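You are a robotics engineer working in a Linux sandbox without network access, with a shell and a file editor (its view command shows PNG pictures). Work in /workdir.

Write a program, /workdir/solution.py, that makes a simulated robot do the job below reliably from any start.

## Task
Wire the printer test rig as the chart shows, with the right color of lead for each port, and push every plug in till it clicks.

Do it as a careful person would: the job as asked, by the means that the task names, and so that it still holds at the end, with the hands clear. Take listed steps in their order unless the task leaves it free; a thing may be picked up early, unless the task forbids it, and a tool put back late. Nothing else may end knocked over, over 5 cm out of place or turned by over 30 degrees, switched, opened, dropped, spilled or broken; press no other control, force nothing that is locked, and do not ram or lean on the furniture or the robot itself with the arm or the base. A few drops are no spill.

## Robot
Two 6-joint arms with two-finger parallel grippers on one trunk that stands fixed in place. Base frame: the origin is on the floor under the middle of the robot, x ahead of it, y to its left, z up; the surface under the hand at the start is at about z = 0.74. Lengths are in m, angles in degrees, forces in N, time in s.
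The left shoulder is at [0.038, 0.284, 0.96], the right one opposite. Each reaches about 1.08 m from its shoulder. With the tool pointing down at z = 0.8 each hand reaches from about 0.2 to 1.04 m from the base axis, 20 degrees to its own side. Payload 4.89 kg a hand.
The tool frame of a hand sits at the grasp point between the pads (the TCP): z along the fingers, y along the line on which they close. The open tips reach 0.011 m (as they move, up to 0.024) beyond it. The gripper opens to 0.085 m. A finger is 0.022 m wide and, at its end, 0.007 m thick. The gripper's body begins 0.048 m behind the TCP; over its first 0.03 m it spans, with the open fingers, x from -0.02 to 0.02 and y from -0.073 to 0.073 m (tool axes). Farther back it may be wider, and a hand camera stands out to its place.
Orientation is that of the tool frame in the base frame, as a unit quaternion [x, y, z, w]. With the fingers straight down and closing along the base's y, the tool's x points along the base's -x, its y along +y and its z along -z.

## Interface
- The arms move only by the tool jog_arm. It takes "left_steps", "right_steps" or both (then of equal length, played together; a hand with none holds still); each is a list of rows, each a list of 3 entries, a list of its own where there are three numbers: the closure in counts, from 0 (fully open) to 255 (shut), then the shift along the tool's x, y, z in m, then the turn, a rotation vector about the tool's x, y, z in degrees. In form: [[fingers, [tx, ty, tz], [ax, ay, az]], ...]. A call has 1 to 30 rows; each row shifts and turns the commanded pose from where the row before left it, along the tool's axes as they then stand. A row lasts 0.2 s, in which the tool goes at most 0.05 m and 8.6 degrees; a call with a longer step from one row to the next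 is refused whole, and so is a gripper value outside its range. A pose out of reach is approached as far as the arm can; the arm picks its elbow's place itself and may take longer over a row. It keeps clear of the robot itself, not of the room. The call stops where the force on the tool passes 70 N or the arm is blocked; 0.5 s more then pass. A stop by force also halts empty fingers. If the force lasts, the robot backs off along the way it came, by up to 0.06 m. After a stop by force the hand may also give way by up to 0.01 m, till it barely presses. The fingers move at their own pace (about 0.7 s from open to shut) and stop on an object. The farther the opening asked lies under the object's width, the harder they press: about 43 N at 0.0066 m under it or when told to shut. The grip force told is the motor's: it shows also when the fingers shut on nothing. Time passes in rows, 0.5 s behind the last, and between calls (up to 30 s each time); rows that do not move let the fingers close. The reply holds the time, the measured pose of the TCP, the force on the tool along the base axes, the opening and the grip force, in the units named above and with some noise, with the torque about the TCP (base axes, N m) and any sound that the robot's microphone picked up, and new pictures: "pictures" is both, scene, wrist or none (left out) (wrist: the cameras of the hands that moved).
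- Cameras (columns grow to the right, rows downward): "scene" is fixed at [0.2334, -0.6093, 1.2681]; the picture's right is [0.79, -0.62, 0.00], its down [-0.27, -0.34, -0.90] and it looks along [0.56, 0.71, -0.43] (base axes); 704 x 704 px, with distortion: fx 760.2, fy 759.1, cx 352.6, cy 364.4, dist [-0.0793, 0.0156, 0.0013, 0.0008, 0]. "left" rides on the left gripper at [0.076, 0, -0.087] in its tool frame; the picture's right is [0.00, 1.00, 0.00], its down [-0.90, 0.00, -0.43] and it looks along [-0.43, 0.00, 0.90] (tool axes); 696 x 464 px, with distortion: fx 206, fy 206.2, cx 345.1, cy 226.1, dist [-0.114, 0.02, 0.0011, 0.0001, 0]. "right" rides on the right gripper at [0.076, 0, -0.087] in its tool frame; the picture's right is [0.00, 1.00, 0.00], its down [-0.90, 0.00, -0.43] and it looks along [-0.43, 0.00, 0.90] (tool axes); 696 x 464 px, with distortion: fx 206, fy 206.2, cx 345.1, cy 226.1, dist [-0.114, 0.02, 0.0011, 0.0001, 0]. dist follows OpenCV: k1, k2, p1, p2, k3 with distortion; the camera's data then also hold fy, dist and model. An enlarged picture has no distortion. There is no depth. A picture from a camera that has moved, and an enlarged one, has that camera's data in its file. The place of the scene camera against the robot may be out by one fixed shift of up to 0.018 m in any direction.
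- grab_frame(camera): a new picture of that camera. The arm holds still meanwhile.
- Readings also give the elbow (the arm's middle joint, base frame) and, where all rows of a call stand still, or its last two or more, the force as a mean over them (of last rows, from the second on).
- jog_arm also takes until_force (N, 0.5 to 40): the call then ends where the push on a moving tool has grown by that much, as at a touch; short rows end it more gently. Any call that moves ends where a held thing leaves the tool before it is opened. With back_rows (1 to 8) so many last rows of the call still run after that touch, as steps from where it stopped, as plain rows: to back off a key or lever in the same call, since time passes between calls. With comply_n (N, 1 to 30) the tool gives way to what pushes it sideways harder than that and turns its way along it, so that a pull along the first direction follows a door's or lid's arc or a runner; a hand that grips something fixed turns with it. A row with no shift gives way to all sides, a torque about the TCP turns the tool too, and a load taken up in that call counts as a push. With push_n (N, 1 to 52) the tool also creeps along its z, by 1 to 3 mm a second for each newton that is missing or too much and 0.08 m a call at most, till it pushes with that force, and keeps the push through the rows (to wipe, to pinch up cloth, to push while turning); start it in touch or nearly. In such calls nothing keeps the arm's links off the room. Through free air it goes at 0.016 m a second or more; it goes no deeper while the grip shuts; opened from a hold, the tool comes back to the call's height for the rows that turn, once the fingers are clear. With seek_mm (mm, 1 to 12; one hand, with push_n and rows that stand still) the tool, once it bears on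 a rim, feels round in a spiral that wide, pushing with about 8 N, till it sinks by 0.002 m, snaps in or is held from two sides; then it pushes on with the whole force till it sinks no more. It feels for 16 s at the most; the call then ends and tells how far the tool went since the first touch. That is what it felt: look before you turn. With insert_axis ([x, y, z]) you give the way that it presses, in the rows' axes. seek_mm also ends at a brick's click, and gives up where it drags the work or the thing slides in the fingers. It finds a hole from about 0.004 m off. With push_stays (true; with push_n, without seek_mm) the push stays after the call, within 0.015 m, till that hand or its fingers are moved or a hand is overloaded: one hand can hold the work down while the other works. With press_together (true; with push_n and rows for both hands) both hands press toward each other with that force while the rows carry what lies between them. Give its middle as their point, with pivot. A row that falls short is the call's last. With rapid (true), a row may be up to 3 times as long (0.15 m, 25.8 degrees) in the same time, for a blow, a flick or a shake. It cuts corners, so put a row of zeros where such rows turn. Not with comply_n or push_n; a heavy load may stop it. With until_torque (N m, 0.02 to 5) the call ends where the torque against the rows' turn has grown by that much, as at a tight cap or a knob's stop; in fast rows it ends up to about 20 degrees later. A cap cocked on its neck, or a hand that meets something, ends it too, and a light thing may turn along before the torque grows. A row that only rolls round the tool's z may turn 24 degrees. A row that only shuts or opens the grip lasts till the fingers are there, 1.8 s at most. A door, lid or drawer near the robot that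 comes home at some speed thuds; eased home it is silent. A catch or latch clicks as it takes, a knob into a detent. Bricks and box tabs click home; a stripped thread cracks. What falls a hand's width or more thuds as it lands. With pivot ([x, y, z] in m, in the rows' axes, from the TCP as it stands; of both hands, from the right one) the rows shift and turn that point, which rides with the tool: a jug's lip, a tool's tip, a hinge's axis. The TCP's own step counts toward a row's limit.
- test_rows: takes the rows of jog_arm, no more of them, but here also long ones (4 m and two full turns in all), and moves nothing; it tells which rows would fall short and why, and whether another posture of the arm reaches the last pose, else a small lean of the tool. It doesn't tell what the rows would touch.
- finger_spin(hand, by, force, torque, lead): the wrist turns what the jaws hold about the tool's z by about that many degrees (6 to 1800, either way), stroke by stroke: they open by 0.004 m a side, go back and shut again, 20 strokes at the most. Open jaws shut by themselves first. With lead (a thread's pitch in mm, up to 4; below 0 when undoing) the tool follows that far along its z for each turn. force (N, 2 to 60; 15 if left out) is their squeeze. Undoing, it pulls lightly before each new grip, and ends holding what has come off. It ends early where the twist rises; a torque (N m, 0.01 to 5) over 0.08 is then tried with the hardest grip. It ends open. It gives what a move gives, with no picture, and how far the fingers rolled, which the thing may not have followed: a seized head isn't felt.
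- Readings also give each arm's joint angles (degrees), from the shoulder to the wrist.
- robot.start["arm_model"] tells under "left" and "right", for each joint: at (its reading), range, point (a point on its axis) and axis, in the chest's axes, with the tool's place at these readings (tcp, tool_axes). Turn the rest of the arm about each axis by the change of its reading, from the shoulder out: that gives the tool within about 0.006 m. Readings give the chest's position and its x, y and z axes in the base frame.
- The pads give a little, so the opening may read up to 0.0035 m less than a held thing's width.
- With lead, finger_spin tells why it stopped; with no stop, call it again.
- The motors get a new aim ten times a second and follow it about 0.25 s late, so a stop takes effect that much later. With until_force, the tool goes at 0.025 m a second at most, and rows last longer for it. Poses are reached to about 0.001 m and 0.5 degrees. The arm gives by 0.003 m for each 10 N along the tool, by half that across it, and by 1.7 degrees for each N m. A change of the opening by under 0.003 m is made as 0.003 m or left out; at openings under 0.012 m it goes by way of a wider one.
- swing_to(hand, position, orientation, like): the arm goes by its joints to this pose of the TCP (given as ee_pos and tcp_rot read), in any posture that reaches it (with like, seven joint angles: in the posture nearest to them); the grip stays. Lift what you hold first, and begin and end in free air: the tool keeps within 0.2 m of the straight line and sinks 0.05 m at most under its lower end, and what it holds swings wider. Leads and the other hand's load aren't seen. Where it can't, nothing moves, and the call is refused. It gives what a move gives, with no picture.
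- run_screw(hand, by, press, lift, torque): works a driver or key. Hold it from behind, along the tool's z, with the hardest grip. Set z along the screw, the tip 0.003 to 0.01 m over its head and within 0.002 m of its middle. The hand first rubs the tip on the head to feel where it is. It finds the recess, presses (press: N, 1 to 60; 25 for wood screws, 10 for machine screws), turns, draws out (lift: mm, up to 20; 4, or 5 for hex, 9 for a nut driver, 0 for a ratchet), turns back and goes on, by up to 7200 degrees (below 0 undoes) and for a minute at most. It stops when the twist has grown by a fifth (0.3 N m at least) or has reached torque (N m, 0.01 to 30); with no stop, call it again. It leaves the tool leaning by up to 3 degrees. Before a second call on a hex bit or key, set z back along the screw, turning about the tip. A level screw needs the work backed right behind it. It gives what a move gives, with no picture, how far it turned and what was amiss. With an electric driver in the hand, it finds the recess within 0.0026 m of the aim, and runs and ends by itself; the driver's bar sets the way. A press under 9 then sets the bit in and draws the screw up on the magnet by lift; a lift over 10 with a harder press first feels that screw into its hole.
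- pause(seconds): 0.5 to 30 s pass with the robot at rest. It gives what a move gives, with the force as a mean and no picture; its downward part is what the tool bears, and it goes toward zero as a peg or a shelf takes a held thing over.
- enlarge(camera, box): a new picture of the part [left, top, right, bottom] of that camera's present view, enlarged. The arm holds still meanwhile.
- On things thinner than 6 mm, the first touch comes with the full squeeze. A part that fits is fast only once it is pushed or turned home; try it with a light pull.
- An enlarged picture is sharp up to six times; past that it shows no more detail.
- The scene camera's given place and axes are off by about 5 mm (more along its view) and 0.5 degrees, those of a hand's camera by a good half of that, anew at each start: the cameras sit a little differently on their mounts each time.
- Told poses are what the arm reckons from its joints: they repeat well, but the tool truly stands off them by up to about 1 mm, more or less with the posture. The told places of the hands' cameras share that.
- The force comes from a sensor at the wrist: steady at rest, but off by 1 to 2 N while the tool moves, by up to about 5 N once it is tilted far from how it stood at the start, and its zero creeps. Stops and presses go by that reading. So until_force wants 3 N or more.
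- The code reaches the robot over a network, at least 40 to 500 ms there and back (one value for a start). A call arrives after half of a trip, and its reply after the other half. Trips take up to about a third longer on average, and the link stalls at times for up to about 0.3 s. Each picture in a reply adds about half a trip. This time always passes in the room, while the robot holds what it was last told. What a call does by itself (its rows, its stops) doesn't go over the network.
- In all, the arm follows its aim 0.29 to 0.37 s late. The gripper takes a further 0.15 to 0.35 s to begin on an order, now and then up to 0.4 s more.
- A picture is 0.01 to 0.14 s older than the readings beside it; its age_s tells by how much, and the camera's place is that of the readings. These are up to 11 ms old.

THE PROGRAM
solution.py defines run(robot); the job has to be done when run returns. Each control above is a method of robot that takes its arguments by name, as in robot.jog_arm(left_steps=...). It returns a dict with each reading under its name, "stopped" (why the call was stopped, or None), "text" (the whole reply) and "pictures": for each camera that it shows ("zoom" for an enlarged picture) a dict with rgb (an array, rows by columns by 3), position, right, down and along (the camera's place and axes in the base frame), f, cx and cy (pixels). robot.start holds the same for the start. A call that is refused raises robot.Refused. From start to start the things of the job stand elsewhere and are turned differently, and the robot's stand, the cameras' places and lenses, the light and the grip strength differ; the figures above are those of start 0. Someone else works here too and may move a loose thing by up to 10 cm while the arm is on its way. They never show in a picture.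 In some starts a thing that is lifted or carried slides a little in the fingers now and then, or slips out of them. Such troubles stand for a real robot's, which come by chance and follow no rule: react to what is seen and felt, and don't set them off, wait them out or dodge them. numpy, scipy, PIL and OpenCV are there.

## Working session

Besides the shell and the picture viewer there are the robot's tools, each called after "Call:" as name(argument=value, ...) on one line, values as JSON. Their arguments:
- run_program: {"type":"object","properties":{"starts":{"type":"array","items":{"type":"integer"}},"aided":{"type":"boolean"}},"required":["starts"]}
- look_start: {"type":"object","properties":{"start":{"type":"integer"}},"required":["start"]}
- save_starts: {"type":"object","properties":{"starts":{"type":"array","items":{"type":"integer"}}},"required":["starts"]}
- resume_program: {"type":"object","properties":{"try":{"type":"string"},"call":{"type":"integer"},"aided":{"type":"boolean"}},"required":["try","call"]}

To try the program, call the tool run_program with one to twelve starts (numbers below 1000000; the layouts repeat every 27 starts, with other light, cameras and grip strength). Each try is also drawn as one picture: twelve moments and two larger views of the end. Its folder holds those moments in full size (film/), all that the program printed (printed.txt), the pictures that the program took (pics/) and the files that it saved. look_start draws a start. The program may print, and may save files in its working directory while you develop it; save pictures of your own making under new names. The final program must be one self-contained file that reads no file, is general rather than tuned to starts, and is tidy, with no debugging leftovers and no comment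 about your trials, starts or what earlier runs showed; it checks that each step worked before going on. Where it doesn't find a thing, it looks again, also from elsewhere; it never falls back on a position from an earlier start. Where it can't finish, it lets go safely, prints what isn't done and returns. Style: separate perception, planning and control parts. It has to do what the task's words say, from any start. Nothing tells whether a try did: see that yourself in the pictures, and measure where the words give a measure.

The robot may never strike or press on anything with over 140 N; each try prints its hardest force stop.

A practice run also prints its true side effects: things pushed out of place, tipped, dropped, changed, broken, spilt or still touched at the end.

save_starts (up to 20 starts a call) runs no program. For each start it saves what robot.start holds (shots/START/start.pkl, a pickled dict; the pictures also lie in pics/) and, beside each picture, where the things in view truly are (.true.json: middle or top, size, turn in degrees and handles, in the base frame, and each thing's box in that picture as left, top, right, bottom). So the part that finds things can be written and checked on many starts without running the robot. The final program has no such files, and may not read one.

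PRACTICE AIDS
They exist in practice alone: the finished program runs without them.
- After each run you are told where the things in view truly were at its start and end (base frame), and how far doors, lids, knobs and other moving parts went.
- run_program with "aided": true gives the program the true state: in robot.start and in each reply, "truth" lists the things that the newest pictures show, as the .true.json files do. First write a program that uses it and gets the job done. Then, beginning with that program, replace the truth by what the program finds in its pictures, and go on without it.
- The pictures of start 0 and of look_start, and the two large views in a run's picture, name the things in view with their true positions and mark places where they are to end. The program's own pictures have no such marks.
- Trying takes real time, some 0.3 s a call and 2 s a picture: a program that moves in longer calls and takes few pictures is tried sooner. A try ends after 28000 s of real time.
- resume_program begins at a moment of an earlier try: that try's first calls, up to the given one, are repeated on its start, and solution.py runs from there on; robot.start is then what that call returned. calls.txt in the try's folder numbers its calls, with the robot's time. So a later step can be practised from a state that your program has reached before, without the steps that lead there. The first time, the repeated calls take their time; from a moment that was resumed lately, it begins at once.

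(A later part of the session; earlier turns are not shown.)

```bash
cd /workdir; cat src/o_hands.py
```

```text
# ----------------------------------------------------------------------------
# Control: handling the leads
# ----------------------------------------------------------------------------

class Hands:
    """Takes plugs from the table, carries them and lays them down; holding has each busy hand in its plug's frame."""

    def __init__(self, arms, scout, nearest_x):
        self.arms, self.scout, self.rig, self.nearest_x = arms, scout, scout.rig, nearest_x
        self.reach = {hand: Reach(arms.robot.start, hand) for hand in HANDS}
        self.holding, self.misfit = {}, None

    def grips(self, hand, width=PLUG_WIDTH):
        return -0.0025 < self.arms.opening(hand) - width < 0.0015

    def note_losses(self):
        lost = [hand for hand in self.holding if self.arms.opening(hand) < 0.008]
        for hand in lost:
            del self.holding[hand]
        return lost

    def check_grips(self):
        lost = self.note_losses()
        if lost:
            raise Trouble(f"a plug slipped from the {lost[0]} hand")

    def carry(self, *legs, speed=0.12):
        self.arms.move(*legs, speed=speed)
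        self.check_grips()

    def close_on(self, hand, tool, width):
        """Lowers the hand and shuts it; True if it then holds the cord or plug of this width, or the plug on its side."""
        arms, widths = self.arms, (width, min(width, PLUG_THICKNESS))
        arms.closure[hand] = AJAR if width == PLUG_WIDTH else NARROW
        arms.travel(hand, shifted(tool, 0.022 * Z))
        arms.feel(hand, shifted(tool, 0.016 * Z), tool)
        if arms.height(hand) < tool[2, 3] + 0.002:
            arms.grip(hand, SHUT)
            if any(self.grips(hand, width) for width in widths):
                return True
            arms.grip(hand, AJAR)
        arms.move({hand: shifted(tool, 0.05 * Z)})
        return False

    def set_down(self, hand, tool):
        """Lowers what a hand holds to a pose or until it rests, and lets go."""
        arms = self.arms
        arms.feel(hand, shifted(tool, 0.001 * Z))
        arms.grip(hand, AJAR)
        self.holding.pop(hand, None)
        arms.move({hand: shifted(arms.aim[hand], 0.05 * Z)})

    def shift_plug(self, hand, planner, anchor, least_shift):
        """Moves a plug to a free place, and returns where it should now lie."""
        arms, pinch = self.arms, planner.pinch()
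        target = pinch and planner.free_place(pinch[0], anchor, self.nearest_x, least_shift)
        if target is None:
            raise Trouble(f"there is no room to take the {planner.colour} plug")
        tool, width = pinch
        if not self.close_on(hand, tool, width):
            return planner.plug
        halfway = frame(turn(Z, wrapped(tool_yaw(target) - tool_yaw(tool)) / 2) @ tool[:3, :3],
                        (tool[:3, 3] + target[:3, 3]) / 2)
        arms.move(*({hand: shifted(pose, 0.018 * Z)} for pose in (tool, halfway, target)), speed=0.1)
        self.set_down(hand, target)
        return target @ inverse(tool) @ planner.plug

    def take(self, hand, colour, expected, anchor=None):
        """Grasps a plug and lifts it; anchor is where the cord's other end is, unless the other hand has it."""
        missed = 0
        if anchor is None:
            anchor = tail_of(self.arms.aim[OTHER[hand]] @ inverse(GRASP))
        for _ in range(6):
            self.check_grips()
            table, expected = self.scout.look_closely(hand, colour, expected)
            planner = PickPlanner(table, colour, expected, self.reach[hand])
            if missed >= 2 or not planner.can_grasp():
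                expected, missed = self.shift_plug(hand, planner, anchor, 0.015 if missed else 0.0), 0
            elif self.close_on(hand, expected @ GRASP, PLUG_WIDTH):
                tool = expected @ GRASP
                self.holding[hand] = shifted(GRASP, Z * (self.arms.height(hand) - tool[2, 3]))
                self.carry({hand: shifted(tool, 0.04 * Z - 0.01 * expected[:3, 0])}, {hand: lifted(expected)})
                return
            else:
                missed += 1
        raise Trouble(f"the {colour} plug could not be grasped")

    def stand_by(self, hand, aside=0.42):
        """Takes an empty hand out of the other's way."""
        self.arms.travel(hand, self.rig @ frame(tool_axes(), (-0.2, aside * SIDE[hand], 0.28)))

    def back_away(self, hand):
        """Takes a hand up and away from the rig and the table; an empty one opens first."""
        arms = self.arms
        if hand not in self.holding:
            arms.grip(hand, AJAR)
        tool = arms.pose(hand)
        x, _, z = place(inverse(self.rig), tool[:3, 3])
        if x > -0.11 or z < 0.1:
            self.carry({hand: shifted(tool, 0.03 * Z)},
                       {hand: shifted(tool, self.rig[:3, :3] @ [min(-0.12 - x, 0), 0, max(0.14 - z, 0.05)])})

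    def badly_held(self):
        """The hands that have a plug by its flat sides, or one that would not go in."""
        return [hand for hand in self.holding if hand == self.misfit or not self.grips(hand)]

    def put_back(self, hand, lane):
        """Lays one hand's plug down at its end of the lane; the other hand keeps what it holds."""
        if len(self.holding) == 2 and self.arms.height(hand) > self.rig[2, 3] + 0.15:
            middle = place(inverse(self.rig), sum(self.arms.aim[each][:3, 3] for each in HANDS) / 2)[1]
            self.carry({each: halfway_pose(self.rig, each, middle) for each in HANDS})
        self.carry({each: lifted(lane[each]) for each in self.holding}, {hand: shifted(lane[hand] @ GRASP, 0.025 * Z)})
        self.set_down(hand, lane[hand] @ GRASP)
        self.misfit = None
        self.arms.move({hand: shifted(lifted(lane[hand]), 0.1 * Z)})

    def pay_out(self, hand, lane, rolled):
        """Draws a lead up by the held plug till it hangs free, and lays its loose end down along the lane."""
        arms, start = self.arms, self.arms.aim[hand]
        top, *way = pay_out_poses(lane[hand], self.reach[hand], rolled == self.grips(hand))
        self.stand_by(OTHER[hand])
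        clear = frame(tool_axes((tool_yaw(start) + tool_yaw(top)) / 2),
                      [min(top[0, 3], self.rig[0, 3] - 0.17), start[1, 3], top[2, 3] - 0.09])
        if arms.feel(hand, clear, force=12):
            raise Trouble("the lead caught on something")
        self.carry({hand: top}, speed=0.08)
        arms.rest(2.0)
        self.carry(*({hand: pose} for pose in way), speed=0.08)


class Plugger:
    """Puts held plugs into the rig's sockets and takes them out again."""

    def __init__(self, arms, hands, rig_by_hand):
        self.arms, self.hands, self.rig, self.rig_by_hand = arms, hands, hands.rig, rig_by_hand
        self.bias = {hand: np.zeros(3) for hand in HANDS}
        self.entered, self.plugged = set(), set()

    def home(self, hand, socket):
        """The tool pose that has a grasped plug home in a socket."""
        return shifted(seat_of(self.rig_by_hand[hand], socket), self.bias[hand]) @ self.hands.holding.get(hand, GRASP)

    def press(self, hand, poses, speed=0.008):
        self.arms.play([{hand: pose} for pose in (*poses, poses[-1])], speed)
        self.hands.check_grips()

    def rub_in(self, hand, rim):
        """Rubs the tongue round on a socket's rim, then pushes; True if it has sunk into the hole."""
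        loop = [shifted(rim, self.rig[:3, :3] @ (np.array(point) / 1000))
                for point in ((1, 0, -5), (1, 2.4, -5), (1, -2.4, -5), (-1, -2.4, -5), (-1, 2.4, -5), (0, 0, -5))]
        self.press(hand, loop + [shifted(rim, -0.011 * Z)])
        return self.arms.height(hand) < rim[2, 3] - 0.0016

    def push_home(self, hand, unloaded):
        """Pushes a plug that stands in its socket, harder and harder, and eases off; True if it clicked."""
        arms, clicked = self.arms, self.arms.heard(*CLICKS)
        for force in (26, 33, 38):
            if not clicked:
                deeper = np.clip(force - (arms.upthrust(hand) - unloaded), 2, force) / ARM_STIFFNESS
                goal = frame(arms.aim[hand][:3, :3], [*arms.pose(hand)[:2, 3], arms.aim[hand][2, 3] - deeper])
                self.press(hand, [goal])
                clicked = arms.heard(*CLICKS)
        self.press(hand, [frame(arms.aim[hand][:3, :3], arms.pose(hand)[:3, 3])], speed=0.05)
        return clicked

    def find_hole(self, hand, socket, home):
        """Sets the tongue on the socket and searches till it enters; returns the unloaded force reading."""
        arms, over = self.arms, shifted(home, (TONGUE_LENGTH + 0.005) * Z)
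        self.hands.carry({hand: shifted(home, 0.04 * Z - 0.06 * self.rig[:3, 0])}, {hand: shifted(home, 0.02 * Z)})
        unloaded = arms.upthrust(hand)
        arms.heard(*CLICKS)
        self.entered.add(socket)
        arms.feel(hand, over, shifted(home, 0.002 * Z), force=4, speed=0.015)
        self.hands.check_grips()
        level = arms.height(hand) - home[2, 3]
        for back in SEARCH_STEPS:
            rim = shifted(home, level * Z + back * self.rig[:3, 0])
            if back:
                self.hands.carry({hand: shifted(arms.aim[hand], 0.014 * Z)}, {hand: shifted(rim, 0.003 * Z)}, speed=0.04)
            if self.rub_in(hand, rim):
                return unloaded
        self.hands.misfit = hand
        self.hands.carry({hand: shifted(arms.aim[hand], 0.025 * Z)}, speed=0.04)
        raise Trouble("a plug did not go into its socket")

    def insert(self, hand, socket):
        """Puts the held plug home, lets go of it and draws back."""
        home = self.home(hand, socket)
        clicked = self.push_home(hand, self.find_hole(hand, socket, home))
        miss = (self.arms.pose(hand) - home)[:3, 3]
        self.release(hand)
        if clicked:
            self.bias[hand] += 0.4 * np.clip(miss, -0.002, 0.002) * [1, 1, 0]
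            self.plugged.add(socket)
        elif not self.press_again(hand, socket):
            raise Trouble("a plug did not stay in its socket")

    def release(self, hand):
        self.arms.grip(hand, AJAR)
        self.hands.holding.pop(hand, None)
        self.arms.move({hand: self.arms.aim[hand] @ frame(origin=-0.04 * Z)}, speed=0.08)

    def take_seated(self, hand, socket):
        """Grasps the plug that stands in a socket; False if there is none."""
        arms, tool = self.arms, shifted(self.home(hand, socket), 0.0015 * Z)
        arms.closure[hand] = AJAR
        arms.move({hand: tool @ frame(origin=-0.04 * Z)}, speed=0.12)
        arms.feel(hand, tool @ frame(origin=-0.03 * Z), tool)
        arms.grip(hand, SHUT)
        if self.hands.grips(hand):
            self.hands.holding[hand] = GRASP
            return True
        self.release(hand)
        self.forget(socket)
        return False

    def press_again(self, hand, socket):
        """Takes a fresh grip on a plug in its socket and pushes it hard; True if it is then fully down."""
        if not self.take_seated(hand, socket):
            return False
        self.plugged.add(socket)
        self.push_home(hand, self.arms.upthrust(hand))
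        self.release(hand)
        return True

    def unplug(self, hand, socket):
        """Draws the plug that may stand in a socket out by its body."""
        if hand in self.hands.holding or self.take_seated(hand, socket):
            self.plugged.discard(socket)
            self.hands.carry({hand: shifted(self.arms.aim[hand], 0.035 * Z)}, speed=0.025)
            self.forget(socket)

    def forget(self, socket):
        self.entered.discard(socket)
        self.plugged.discard(socket)
```

```bash
cd /workdir; cat src/p_job.py; cat src/z_dev.py src/z_force.py; cat ev.py
```

```text
# ----------------------------------------------------------------------------
# Control: the job
# ----------------------------------------------------------------------------

class Job:
    """Wires the leads one after another; a lead that goes wrong is laid out again and begun anew."""

    def __init__(self, arms):
        self.arms, self.scout = arms, Scout(arms)
        self.chart = self.scout.look_up_chart(self.scout.measure_rig())
        self.rig, self.table = self.scout.rig, self.scout.survey()
        xs = [plug[0, 3] for plugs in self.table.plugs.values() for plug in plugs]
        self.hands = Hands(arms, self.scout, min(xs + [self.rig[0, 3] - 0.15]))
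        self.plugger = Plugger(arms, self.hands, self.scout.rig_by_hand)
        self.setbacks = dict.fromkeys(self.chart, 0)

    def sockets(self, colour):
        return dict(zip(HANDS, sorted(self.chart[colour], key=lambda socket: -SOCKETS[socket, 1])))

    def unwired(self):
        return [colour for colour, sockets in self.chart.items() if not self.plugger.plugged.issuperset(sockets)]

    def lane(self, colour):
        return free_lane(self.table, colour, self.hands.nearest_x)

    def take_up(self, colour):
        """Takes a lead from the table: by both plugs if it lies well, else by one."""
        plugs, ways = self.table.plugs[colour], ways_to_begin(self.table, colour, self.hands.reach)
        hand, plug = ways[self.setbacks[colour] % len(ways)]
        if laid_out(plugs):
            other = by_hand(plugs)[OTHER[hand]]
            self.hands.take(hand, colour, plug, tail_of(other))
            self.hands.take(OTHER[hand], colour, other)
        else:
            self.hands.stand_by(OTHER[hand], 0.5)
            self.hands.take(hand, colour, plug, place(plug, -0.2 * X))

    def gather(self, colour):
        """Gets both plugs of a lead properly in hand, from whatever the hands hold now."""
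        hands = self.hands
        if not hands.holding:
            self.take_up(colour)
        for tries in range(3):
            if len(hands.holding) == 2 and hands.badly_held():
                hands.put_back(hands.badly_held()[0], self.lane(colour))
            if len(hands.holding) == 1:
                hand, lane = next(iter(hands.holding)), self.lane(colour)
                hands.pay_out(hand, lane, rolled=tries == 1)
                hands.take(OTHER[hand], colour, lane[OTHER[hand]])
            if not hands.badly_held():
                return
        raise Trouble("a plug keeps lying on its side")

    def wire(self, colour):
        """Takes a loose lead by both plugs and puts them in, the left one first."""
        sockets = self.sockets(colour)
        left_y, right_y = (SOCKETS[sockets[hand], 1] for hand in HANDS)
        self.gather(colour)
        self.hands.carry({hand: halfway_pose(self.rig, hand, (left_y + right_y) / 2) for hand in HANDS},
                         ready_poses(self.rig, left_y))
        self.plugger.insert("left", sockets["left"])
        self.hands.carry({"left": waiting_pose(self.rig, left_y, 0.15, 0.18)},
                         {"left": waiting_pose(self.rig, max(left_y, right_y + 0.3), 0.2, 0.26)}, speed=0.2)
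        self.plugger.insert("right", sockets["right"])
        self.arms.move({"right": waiting_pose(self.rig, right_y, 0.15, 0.18)})

    def back_out(self, colour):
        """Gets the hands clear of rig and table, and takes a half-wired lead out of the rig again."""
        hands, plugger = self.hands, self.plugger
        hands.note_losses()
        for hand in HANDS:
            hands.back_away(hand)
        for hand, socket in self.sockets(colour).items():
            if socket in plugger.entered:
                if hand not in hands.holding:
                    hands.carry(ready_poses(self.rig, SOCKETS[socket, 1], hand))
                plugger.unplug(hand, socket)
                hands.back_away(hand)

    def put_down(self, colour):
        self.hands.note_losses()
        for hand in list(self.hands.holding):
            self.hands.put_back(hand, self.lane(colour))

    def insist(self, step, colour):
        for _ in range(3):
            try:
                return step(colour)
            except Trouble as trouble:
                print(f"While taking back the {colour} lead, {trouble}.")

    def attempt(self, colour):
        """Wires a lead, trying again as long as a hand has hold of it; ends with empty hands."""
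        for _ in range(4):
            try:
                return self.wire(colour)
            except Trouble as trouble:
                print(f"With the {colour} lead, {trouble}.")
            if colour not in self.unwired():
                return
            self.setbacks[colour] += 1
            self.insist(self.back_out, colour)
            if not self.hands.holding:
                return
        self.insist(self.put_down, colour)
        for hand in HANDS:
            self.arms.grip(hand, AJAR)
        self.hands.holding.clear()

    def choose_lead(self):
        """The lead to go on with, after as many looks at the table as it takes; None if none is seen."""
        for back, aside in ((0.11, 0.0), (0.14, 0.07), (0.09, -0.07)):
            self.table = self.table or self.scout.survey(back, aside)
            seen = [colour for colour in self.unwired() if self.table.plugs[colour]]
            if seen:
                return next_lead(self.table, seen, self.hands.reach, self.setbacks)
            self.table = None
        return None

    def work(self):
        while self.unwired() and sum(self.setbacks.values()) < MOST_SETBACKS:
            colour = self.choose_lead()
            if colour is None:
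                return
            self.attempt(colour)
            self.table = None


def run(robot):
    job = Job(Arms(robot))
    job.work()
    print(job.unwired())

import json as _json, sys as _sys, time as _time, traceback as _tb
_log=open('log.jsonl','w')
def _enc(o):
    return np.round(o,5).tolist() if isinstance(o,np.ndarray) else (float(o) if isinstance(o,(np.floating,np.integer,np.bool_)) else str(o))
def note(**k): _log.write(_json.dumps(k,default=_enc)+'\n'); _log.flush()
class _Rec:
    def __init__(s,r):
        s._r=r; s.start=r.start; s.Refused=r.Refused; s.n=0; s.t=_time.process_time()
        note(n=0,truth=r.start.get('truth'))
    def __getattr__(s,name):
        f=getattr(s._r,name)
        def g(**k):
            st=[]; fr=_sys._getframe(1)
            while fr and fr.f_code.co_name!='run':
                if not fr.f_code.co_name.startswith(('<','_')): st.append(fr.f_code.co_name)
                fr=fr.f_back
            cpu=_time.process_time()-s.t; s.n+=1
            try: rep=f(**k)
            except s.Refused as e:
                note(n=s.n,call=name,refused=str(e)); raise
            s.t=_time.process_time()
            note(n=s.n,call=name,by='<'.join(st),cpu=round(cpu,2),args={a:(len(v) if a.endswith('steps') else v) for a,v in k.items()},
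                 **{a:v for a,v in rep.items() if a not in ('pictures','text','chest position','chest axes')},
                 text=[l for l in rep['text'].split('\n') if not l.startswith(('left','right','chest','time'))][:6])
            return rep
        return g
def _trace(*names):
    for nm in names:
        def w(f,nm):
            def g(*a,**k):
                r=f(*a,**k); note(fn=nm,out=r); return r
            return g
        if nm in globals(): globals()[nm]=w(globals()[nm],nm)
_run=run
def run(robot): _run(_Rec(robot))
_trace('next_lead','read_chart','calibrate')
def _tm(cls,*names):
    for nm in names:
        def w(f,nm):
            def g(s,*a,**k):
                note(enter=nm,a=[x for x in a if isinstance(x,(str,int,float,np.ndarray))])
                try: r=f(s,*a,**k)
                except Trouble as e:
                    note(leave=nm,trouble=str(e)); raise
                note(leave=nm,out=getattr(r,'plug',r if not isinstance(r,TableMap) else r.plugs)); return r
            g.__name__=nm
            return g
        if hasattr(cls,nm): setattr(cls,nm,w(getattr(cls,nm),nm))
_tm(Scout,'survey')
_tm(Hands,'close_on','shift_plug','take','put_back','pay_out')
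_tm(Plugger,'push_home','rub_in','insert','unplug','press_again','take_seated')
_tm(Job,'wire','back_out')
_lc=Scout.look_closely
def _lc2(s,h,c,e):
    t,p=_lc(s,h,c,e); note(fn='close',hand=h,colour=c,out=p); return t,p
Scout.look_closely=_lc2
_home=Plugger.home
def _home2(s,h,k):
    r=_home(s,h,k); note(fn='home',hand=h,socket=k,out=r,bias=s.bias[h]); return r
Plugger.home=_home2
_ri=Plugger.rub_in
def _ri2(s,h,rim):
    if s.arms.reading['stopped']: s.hands.scout.eyes.look(h, place(s.arms.pose(h) @ inverse(GRASP), corners((-0.03, 0.02), (-0.02, 0.02), [0])))
    return _ri(s,h,rim)
Plugger.rub_in=_ri2

# forced drops, for trying the recovery
def _drop(s,hand):
    note(fn='DROP',hand=hand); s.arms.grip(hand,AJAR); s.arms.rest(1.0); s.arms.grip(hand,SHUT); s.hands.check_grips()
_fh=Plugger.find_hole; _cnt=[0,0]
def _fh2(s,hand,socket,home):
    _cnt[0]+=1
    plan=_PLAN.get(_cnt[0])
    if plan=='near': s.hands.carry({hand: shifted(home, 0.04 * Z - 0.06 * s.rig[:3, 0])}, {hand: shifted(home, 0.03 * Z)})
    if plan=='fail': raise Trouble('forced failure')
    if plan: _drop(s,hand)
    return _fh(s,hand,socket,home)
Plugger.find_hole=_fh2
_PLAN={1:'near',3:'near',7:'fail',11:'far',12:'far',17:'near'}
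from dv import *
import sys
def hd(p): p=np.array(p); return f"({p[0,3]:.3f},{p[1,3]:.3f},{np.degrees(np.arctan2(p[1,0],p[0,0])):.0f})"
def ev(d,a=0,b=1e9):
    n=0
    for e in log(d):
        n=e.get('n',n)
        if not a<=n<=b: continue
        if e.get('enter') in('wire','take_either','back_out'): print(f"\n#{n} {e['enter'].upper()} {e['a'][0]}",end=' ')
        if e.get('enter') in('shift_plug','pay_out','unplug','press_again','put_back'): print(f"{e['enter']}#{n}",end=' ')
        if e.get('fn')=='close': print(f"{e['hand'][0]}#{n}{hd(e['out'])}",end=' ')
        if e.get('call')=='jog_arm' and e['by'].startswith('call<play<grip<close_on') and 0.009<min(e['left_opening'],e['right_opening'])<0.0135: print('SIDE',end=' ')
        if e.get('fn')=='DROP': print('DROP',end=' ')
        if e.get('leave') in('close_on','rub_in','push_home'): print({'close_on':'c','rub_in':'r','push_home':'p'}[e['leave']]+('+' if e.get('out') in(True,1.0) else '-'),end=' ')
        if e.get('leave') in('wire','take_either','back_out') and 'trouble' in e: print('!!',e['trouble'][:70],end=' ')
    print()
if __name__=='__main__':
    ev(sys.argv[1],*map(int,sys.argv[2:]))
```

```bash
cd /workdir; cat src/c_rig.py src/e_table.py; cat dv.py rb.py mkres.py; ls runs
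```

```text
# ----------------------------------------------------------------------------
# Perception: the rig
# ----------------------------------------------------------------------------

def socket_scores(view, grid):
    """For each cell, how much it looks like the middle of an empty socket's top."""
    half = (np.array(SOCKET_SIZE) / 2 / grid.step).astype(int) - 1
    along_x, along_y = (ramp(np.abs(np.arange(-n, n + 1)) * grid.step, hole / 2 + 0.0005, hole / 2 - 0.0005)
                        for n, hole in zip(half, SOCKET_HOLE))
    pattern = (1 - np.outer(along_x, along_y)).astype(np.float32)
    image, seen = view.rectify(grid)
    scores = cv2.matchTemplate(grey(image), pattern, cv2.TM_CCOEFF_NORMED)
    scores = np.pad(np.nan_to_num(scores), [(n, n) for n in half])
    return scores * cv2.erode(seen.astype(np.uint8), np.ones(pattern.shape, np.uint8))


def find_rig(views):
    """The rig's rough pose, by a vote of all that looks like a socket; None if it isn't in view."""
    pool, votes = 4, {}
    for height in set(SOCKETS[:, 2]):
        grid = Grid(frame(origin=Z * (TABLE_HEIGHT + height)), (0.5, 1.15), (-0.6, 0.6), 0.0008)
        scores = np.max([socket_scores(view, grid) for view in views], 0)
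        scores = cv2.dilate(ramp(scores, 0.5, 0.8).astype(np.float32), disc(11))
        votes[height] = cv2.blur(scores, (7, 7))[::pool, ::pool]
    best = (0.0, None)
    for yaw in np.arange(-20, 20.1, 1.0):
        total = 0
        for (x, y, _), height in zip(SOCKETS @ turn(Z, yaw).T, SOCKETS[:, 2]):
            shift = np.array([[1, 0, -y / grid.step / pool], [0, 1, -x / grid.step / pool]])
            total = total + cv2.warpAffine(votes[height], shift, votes[height].shape[::-1])
        score, cell = peak(total)
        if score > best[0]:
            best = (score, frame(turn(Z, yaw), [*grid.points(cell * pool)[:2], TABLE_HEIGHT]))
    return best[1] if best[0] > 6.0 else None


def sight_sockets(view, rig, reach):
    """The empty sockets that a view shows near where they should be, as (view, index, pixel)."""
    sights = []
    for index, socket in enumerate(SOCKETS):
        top = rig @ frame(origin=socket)
        if view.shows([top[:3, 3]]):
            span = [(-size / 2 - reach, size / 2 + reach) for size in SOCKET_SIZE]
            grid = Grid(top, *span, 0.00025)
            score, cell = peak(socket_scores(view, grid))
            if score > 0.75:
                sights.append((view, index, view.project(grid.points(cell))))
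    return sights


def calibrate(views, rig):
    """Fits the camera's mount and the rig's pose to one hand's views: (mount, rig), or None."""
    def unpack(values):
        return nudge(values), rig @ frame(turn(Z, np.degrees(values[9])), values[6:9])

    def misses(values):
        mount, pose = unpack(values)
        points = place(pose, SOCKETS)
        errors = [(view.project(points[index], mount) - pixel) / view.lens[0, 0]
                  * np.linalg.norm(points[index] - view.told[:3, 3]) / 0.0002 for view, index, pixel in sights]
        return np.concatenate(errors + [values[:3] / 0.003, values[3:6] / 0.006, values[8:9] / 0.002])

    values = np.zeros(10)
    for reach in (0.010, 0.003):
        sights = [sight for view in views for sight in sight_sockets(view, unpack(values)[1], reach)]
        if len(sights) < 12:
            return None
        fit = least_squares(misses, values, loss="soft_l1", x_scale=0.001)
        values = fit.x
        for view in views:
            view.mount = unpack(values)[0]
    return unpack(values) if np.median(np.abs(fit.fun)) < 2.5 else None


# ----------------------------------------------------------------------------
# Perception: the leads on the table
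# ----------------------------------------------------------------------------

def colour_maps(image, table, step):
    """For each colour, how well each cell fits it; table marks cells that are mostly bare table."""
    image = cv2.GaussianBlur(image.astype(np.float32), (0, 0), 0.0005 / step)
    level = np.median(image[table], 0)
    balanced = image / level
    maps = tints(balanced)
    maps["dark"] = ramp(balanced.max(2), 0.45, 0.3)
    light = balanced.min(2)
    covered = cv2.dilate((sum(maps.values()) > 0.3).astype(np.uint8), disc(0.012 / step)) > 0
    coarse = cv2.resize(np.where(covered | ~table, 1, light), None, fx=step / 0.003, fy=step / 0.003,
                        interpolation=cv2.INTER_AREA)
    ground = cv2.medianBlur(np.clip(coarse * 128, 64, 255).astype(np.uint8), 25).astype(np.float32) / 128
    ground = cv2.resize(cv2.GaussianBlur(ground, (0, 0), 3), light.shape[::-1])
    headroom = np.clip(250 / level.max() / ground - 1, 0.15, 0.36)
    maps["white"] = ramp((light / ground - 1) / headroom, 0.35, 0.7)
    return maps


class PlugPattern:
    """Weights that tell a plug lying on the table from whatever else has its colour."""

    def __init__(self, step):
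        self.xs, self.ys = (-0.046, 0.018), (-0.014, 0.014)
        grid = Grid(np.eye(4), self.xs, self.ys, step)
        x, y, _ = np.moveaxis(grid.points(np.moveaxis(np.indices(grid.shape), 0, -1)), -1, 0)

        def patch(back, front, inner, outer):
            weights = (ramp(x, back - step, back + step) * ramp(x, front + step, front - step)
                       * ramp(abs(y), inner - step, inner + step) * ramp(abs(y), outer + step, outer - step))
            return (weights / weights.sum()).astype(np.float32)

        half = PLUG_WIDTH / 2
        self.body = patch(-PLUG_LENGTH, 0, -1, half)
        self.around = (2 * patch(-PLUG_LENGTH, 0.008, half + 0.001, half + 0.005)
                       + patch(-PLUG_LENGTH - 0.012, -PLUG_LENGTH - 0.001, 0.0045, 0.011)
                       + patch(TONGUE_LENGTH + 0.002, 0.017, -1, half)) / 4
        self.cord = patch(-0.044, -PLUG_LENGTH - 0.002, -1, 0.0015)
        self.tongue = patch(0.001, TONGUE_LENGTH, -1, TONGUE_WIDTH / 2)

    def weights(self, colour):
        """The weights for the colour's own map and for the white one."""
        own = 0.6 * self.body - 0.7 * self.around + 0.2 * self.cord
        return own if colour == "white" else own - 0.15 * self.tongue, 0.2 * self.tongue


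class TableMap:
    """The table from above as colour maps, each cell taken from the nearest view."""

    def __init__(self, views, grid, rig):
        self.grid, self.rig, self.pattern = grid, rig, PlugPattern(grid.step)
        points = grid.points(np.moveaxis(np.indices(grid.shape), 0, -1))
        self.board = np.zeros(grid.shape, np.uint8)
        grid.fill(self.board, place(rig, corners(RIG_BLOCKS[0][:2], RIG_BLOCKS[0][2:4], [0])), 1)
        self.maps = {name: np.zeros(grid.shape, np.float32) for name in (*COLOURS, "dark")}
        nearest = np.full(grid.shape, np.inf)
        for view in views:
            image, seen = view.rectify(grid)
            table = seen & (self.board == 0)
            if np.count_nonzero(table) > 1000:
                away = np.linalg.norm(points - view.pose[:3, 3], axis=2)
                chosen = seen & (away < nearest)
                nearest[chosen] = away[chosen]
                for name, values in colour_maps(image, table, grid.step).items():
                    self.maps[name][chosen] = values[chosen]
        self.seen = np.isfinite(nearest)
        self.plugs = {colour: self.find_plugs(colour) for colour in COLOURS}

    def sample(self, image, points):
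        cells = self.grid.cells(points).astype(np.float32)
        return cv2.remap(image, cells[..., 1], cells[..., 0], cv2.INTER_LINEAR)

    def match(self, colour, middle, yaw, reach):
        """The best score and pose of a plug that points at this yaw, its middle near a point."""
        axes, pattern = turn(Z, yaw), self.pattern
        pose = frame(axes, middle + axes[:, 0] * PLUG_LENGTH / 2)
        patch = Grid(pose, *(np.add(span, (-reach, reach)) for span in (pattern.xs, pattern.ys)), self.grid.step)
        origin, row, column = self.grid.cells(patch.points([[0, 0], [1, 0], [0, 1]]))[:, ::-1]
        warp = np.stack([column - origin, row - origin, origin], 1)
        scores = sum(cv2.matchTemplate(cv2.warpAffine(self.maps[name], warp, patch.shape[::-1],
                                                      flags=cv2.INTER_LINEAR | cv2.WARP_INVERSE_MAP),
                                       weights, cv2.TM_CCORR)
                     for name, weights in zip((colour, "white"), pattern.weights(colour)))
        score, cell = peak(scores)
        return score, frame(axes, place(pose, [*(cell * patch.step - reach), 0]))

    def find_plugs(self, colour):
        """The poses of up to two plugs of a colour that lie on the table, the clearer one first."""
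        step, found = self.grid.step, []
        solid = cv2.blur(self.maps[colour] * (self.board == 0), (int(0.011 / step),) * 2) > 0.75
        count, _, stats, middles = cv2.connectedComponentsWithStats(solid.astype(np.uint8))
        for index in range(1, count):
            if 1e-5 < stats[index, cv2.CC_STAT_AREA] * step ** 2 < 8e-4:
                middle = self.grid.points(middles[index, ::-1])
                _, pose = max((self.match(colour, middle, yaw, 0.008) for yaw in range(0, 360, 15)),
                              key=lambda fit: fit[0])
                middle = place(pose, -X * PLUG_LENGTH / 2)
                found.append(max((self.match(colour, middle, heading(pose) + yaw, 0.003)
                                  for yaw in np.arange(-12, 12.1, 1.5)), key=lambda fit: fit[0]))
        found = sorted((fit for fit in found if fit[0] > 0.6), key=lambda fit: -fit[0])[:2]
        return [frame(pose[:3, :3], [*pose[:2, 3], self.rig[2, 3] + PLUG_THICKNESS / 2]) for _, pose in found]

    def uncovered(self, colour):
        """True if the lead shows unbroken from plug to plug, so that no other lies across it."""
        parts = cv2.connectedComponents(cv2.dilate((self.maps[colour] > 0.5).astype(np.uint8),
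                                                   np.ones((2, 2), np.uint8)))[1]
        cells = [self.grid.cells(place(plug, -X * PLUG_LENGTH / 2)).astype(int) for plug in self.plugs[colour]]
        return len(cells) == 2 and parts[tuple(cells[0])] == parts[tuple(cells[1])]

    def cord_from(self, colour, plug, length):
        """Poses along the cord behind a plug, 5 mm apart, x pointing back towards the plug."""
        at, poses = shifted(plug, -plug[:3, 0] * PLUG_LENGTH), []
        bends = [frame(turn(Z, bend)) for bend in sorted(range(-30, 31, 3), key=abs)]
        ahead = corners(np.linspace(-0.012, -0.004, 5), (-0.0015, 0, 0.0015), [0])
        while len(poses) * 0.005 < length:
            fits = self.sample(self.maps[colour], np.array([place(at @ bend, ahead) for bend in bends])).mean(1)
            if fits.max() < 0.4:
                break
            at = at @ bends[int(fits.argmax())] @ frame(origin=-0.005 * X)
            poses.append(at)
        return poses

    def heights(self, colour, spared):
        """How high things stand over the table, leaving out one cord and some of its plugs."""
        grid, step = self.grid, self.grid.step
        body = corners((-PLUG_LENGTH, TONGUE_LENGTH), (-PLUG_WIDTH / 2, PLUG_WIDTH / 2), [0])
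        bodies, own = np.zeros((2, *grid.shape), np.uint8)
        for other in (other for plugs in self.plugs.values() for other in plugs):
            grid.fill(own if any(other is plug for plug in spared) else bodies, place(other, body), 1)
        near_plugs = cv2.dilate(bodies | own, disc(0.012 / step)) > 0
        free = cv2.dilate(self.board, disc(0.008 / step)) == 0
        heights = np.zeros(grid.shape, np.float32)
        for name, values in self.maps.items():
            mask = (values > 0.6) & free
            bulky = cv2.morphologyEx((mask & ~near_plugs).astype(np.uint8), cv2.MORPH_OPEN, disc(0.009 / step))
            heights = np.maximum(heights, 0.025 * bulky)
            if name in COLOURS and name != colour:
                thin = cv2.morphologyEx((mask & (own == 0)).astype(np.uint8), cv2.MORPH_OPEN, disc(0.002 / step))
                heights = np.maximum(heights, CORD_WIDTH * thin)
        heights = np.maximum(heights, PLUG_THICKNESS * bodies).astype(np.float32)
        return cv2.dilate(heights, disc(0.003 / step))

import json,cv2,numpy as np,glob
from mont import mont
np.set_printoptions(precision=4,suppress=True,linewidth=200)
import functools
@functools.lru_cache(64)
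def log(d): return [json.loads(l) for l in open(f'/workdir/runs/{d}/log.jsonl')]
def pic(d,n,name='zoom'):
    k=[e['n'] for e in zooms(d)].index(n)
    b=sorted(glob.glob(f'/workdir/runs/{d}/pics/*_zoom.png'),key=lambda f:int(f.split('/')[-1].split('_')[0]))[k][:-4]
    p={k:(np.array(v) if isinstance(v,list) else v) for k,v in json.load(open(b+'.json')).items()}
    p['rgb']=cv2.imread(b+'.png')[:,:,::-1].copy(); return p
def zooms(d,by=''): return [e for e in log(d) if e.get('call')=='enlarge' and by in e.get('by','')]
def show(ims,cols,size=None,labels=None,name='a'):
    cv2.imwrite(f'/workdir/v/{name}.png',mont([np.ascontiguousarray(i[:,:,::-1]) if i.ndim==3 else cv2.cvtColor(i,cv2.COLOR_GRAY2BGR) for i in ims],cols,size,labels))
from dv import *
import pickle,importlib,sol
from sol import *
from t5 import paint
def state(d):
    c=[e['out'] for e in log(d) if e.get('fn')=='calibrate'][-2:]
    mount={h:np.array(x[0]) for h,x in zip(HANDS,c)}; rigs={h:np.array(x[1]) for h,x in zip(HANDS,c)}
    rig=frame(rigs['left'][:3,:3],(rigs['left'][:3,3]+rigs['right'][:3,3])/2)
    k=int(d.split('start')[1])
    st=pickle.load(open(f'/workdir/shots/{k if k<29 else k%27}/start.pkl','rb'))
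    return mount,rig,{h:Reach(st,h) for h in HANDS}
def close(d,n):
    mount,rig,reach=state(d); e=[e for e in zooms(d) if e['n']==n][0]; h=e['args']['camera']
    r=[x for x in log(d) if x.get('n')==n-1 and 'time' in x][0]
    yaw=tool_yaw(frame(Rotation.from_quat(r[h+'_tcp_rot']).as_matrix()))
    p=pic(d,n); v=View(p,mount[h]); cam=np.array([*p['position'][:2],rig[2,3]+0.228])
    grid=Grid(frame(turn(Z,yaw),cam-0.22*Z),(-0.1,0.11),(-0.13,0.13),0.0006)
    return TableMap([v],grid,rig),v,reach[h]
# mkres.py RUN plugged-list extra-code-file : solution.py that continues RUN's job from a resumed moment
import sys,pickle,base64,subprocess
from rb import *
d=sys.argv[1]; L=log(d); k=int(d.split('start')[1])
c=[e['out'] for e in L if e.get('fn')=='calibrate'][-2:]
chart=[e['out'] for e in L if e.get('fn')=='read_chart' and e['out']][0]
st=pickle.load(open(f'/workdir/shots/{k}/start.pkl','rb'))
st={a:b for a,b in st.items() if a!='truth'}
st['pictures']={h:{**st['pictures'][h],'rgb':None} for h in HANDS}
blob=base64.b64encode(pickle.dumps((st,c,chart))).decode()
subprocess.run(['python','build.py','z_dev.py',*sys.argv[3:]])
open('solution.py','a').write(f'''
import pickle,base64
def _run(robot):
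    st,c,chart=pickle.loads(base64.b64decode("{blob}"))
    for h in HANDS: st['pictures'][h]['rgb']=np.zeros((464,696,3))
    now=robot.start; robot.start=st
    arms=Arms(robot); job=Job.__new__(Job); job.arms=arms; job.scout=s=Scout(arms)
    arms.reading=robot.pause(seconds=0.5); arms.aim={{h:arms.pose(h) for h in HANDS}}
    arms.closure={{h:(SHUT if arms.opening(h)<0.018 else AJAR) for h in HANDS}}
    for h,x in zip(HANDS,c): s.eyes.mount[h]=np.array(x[0]); s.rig_by_hand[h]=np.array(x[1]); note(fn='calibrate',out=x)
    s.rig=job.rig=frame(s.rig_by_hand['left'][:3,:3],(s.rig_by_hand['left'][:3,3]+s.rig_by_hand['right'][:3,3])/2)
    job.chart=chart; job.table=None; job.hands=Hands(arms,s,s.rig[0,3]-0.21); job.plugger=Plugger(arms,job.hands,s.rig_by_hand)
    job.setbacks=dict.fromkeys(chart,0)
    for col in "{sys.argv[2]}".split(','):
        if col: job.plugger.plugged|=set(chart[col]); job.plugger.entered|=set(chart[col])
    global MOST_SETBACKS; MOST_SETBACKS=4
    job.work(); print(job.unwired())
''')
003_start0
004_start0
005_start0
006_start0
007_start1
007_start10
007_start11
007_start12
007_start2
007_start3
007_start4
007_start5
007_start6
007_start7
007_start8
007_start9
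008_start0
008_start1
008_start10
008_start11
008_start2
008_start3
008_start4
008_start5
008_start6
008_start7
008_start8
008_start9
009_start0
009_start2
009_start4
009_start9
010_start2
011_start9
012_start2
013_start0
013_start2
013_start4
013_start9
014_start0
014_start2
014_start4
014_start9
015_start0
016_start2
017_start1
017_start3
017_start5
017_start6
```

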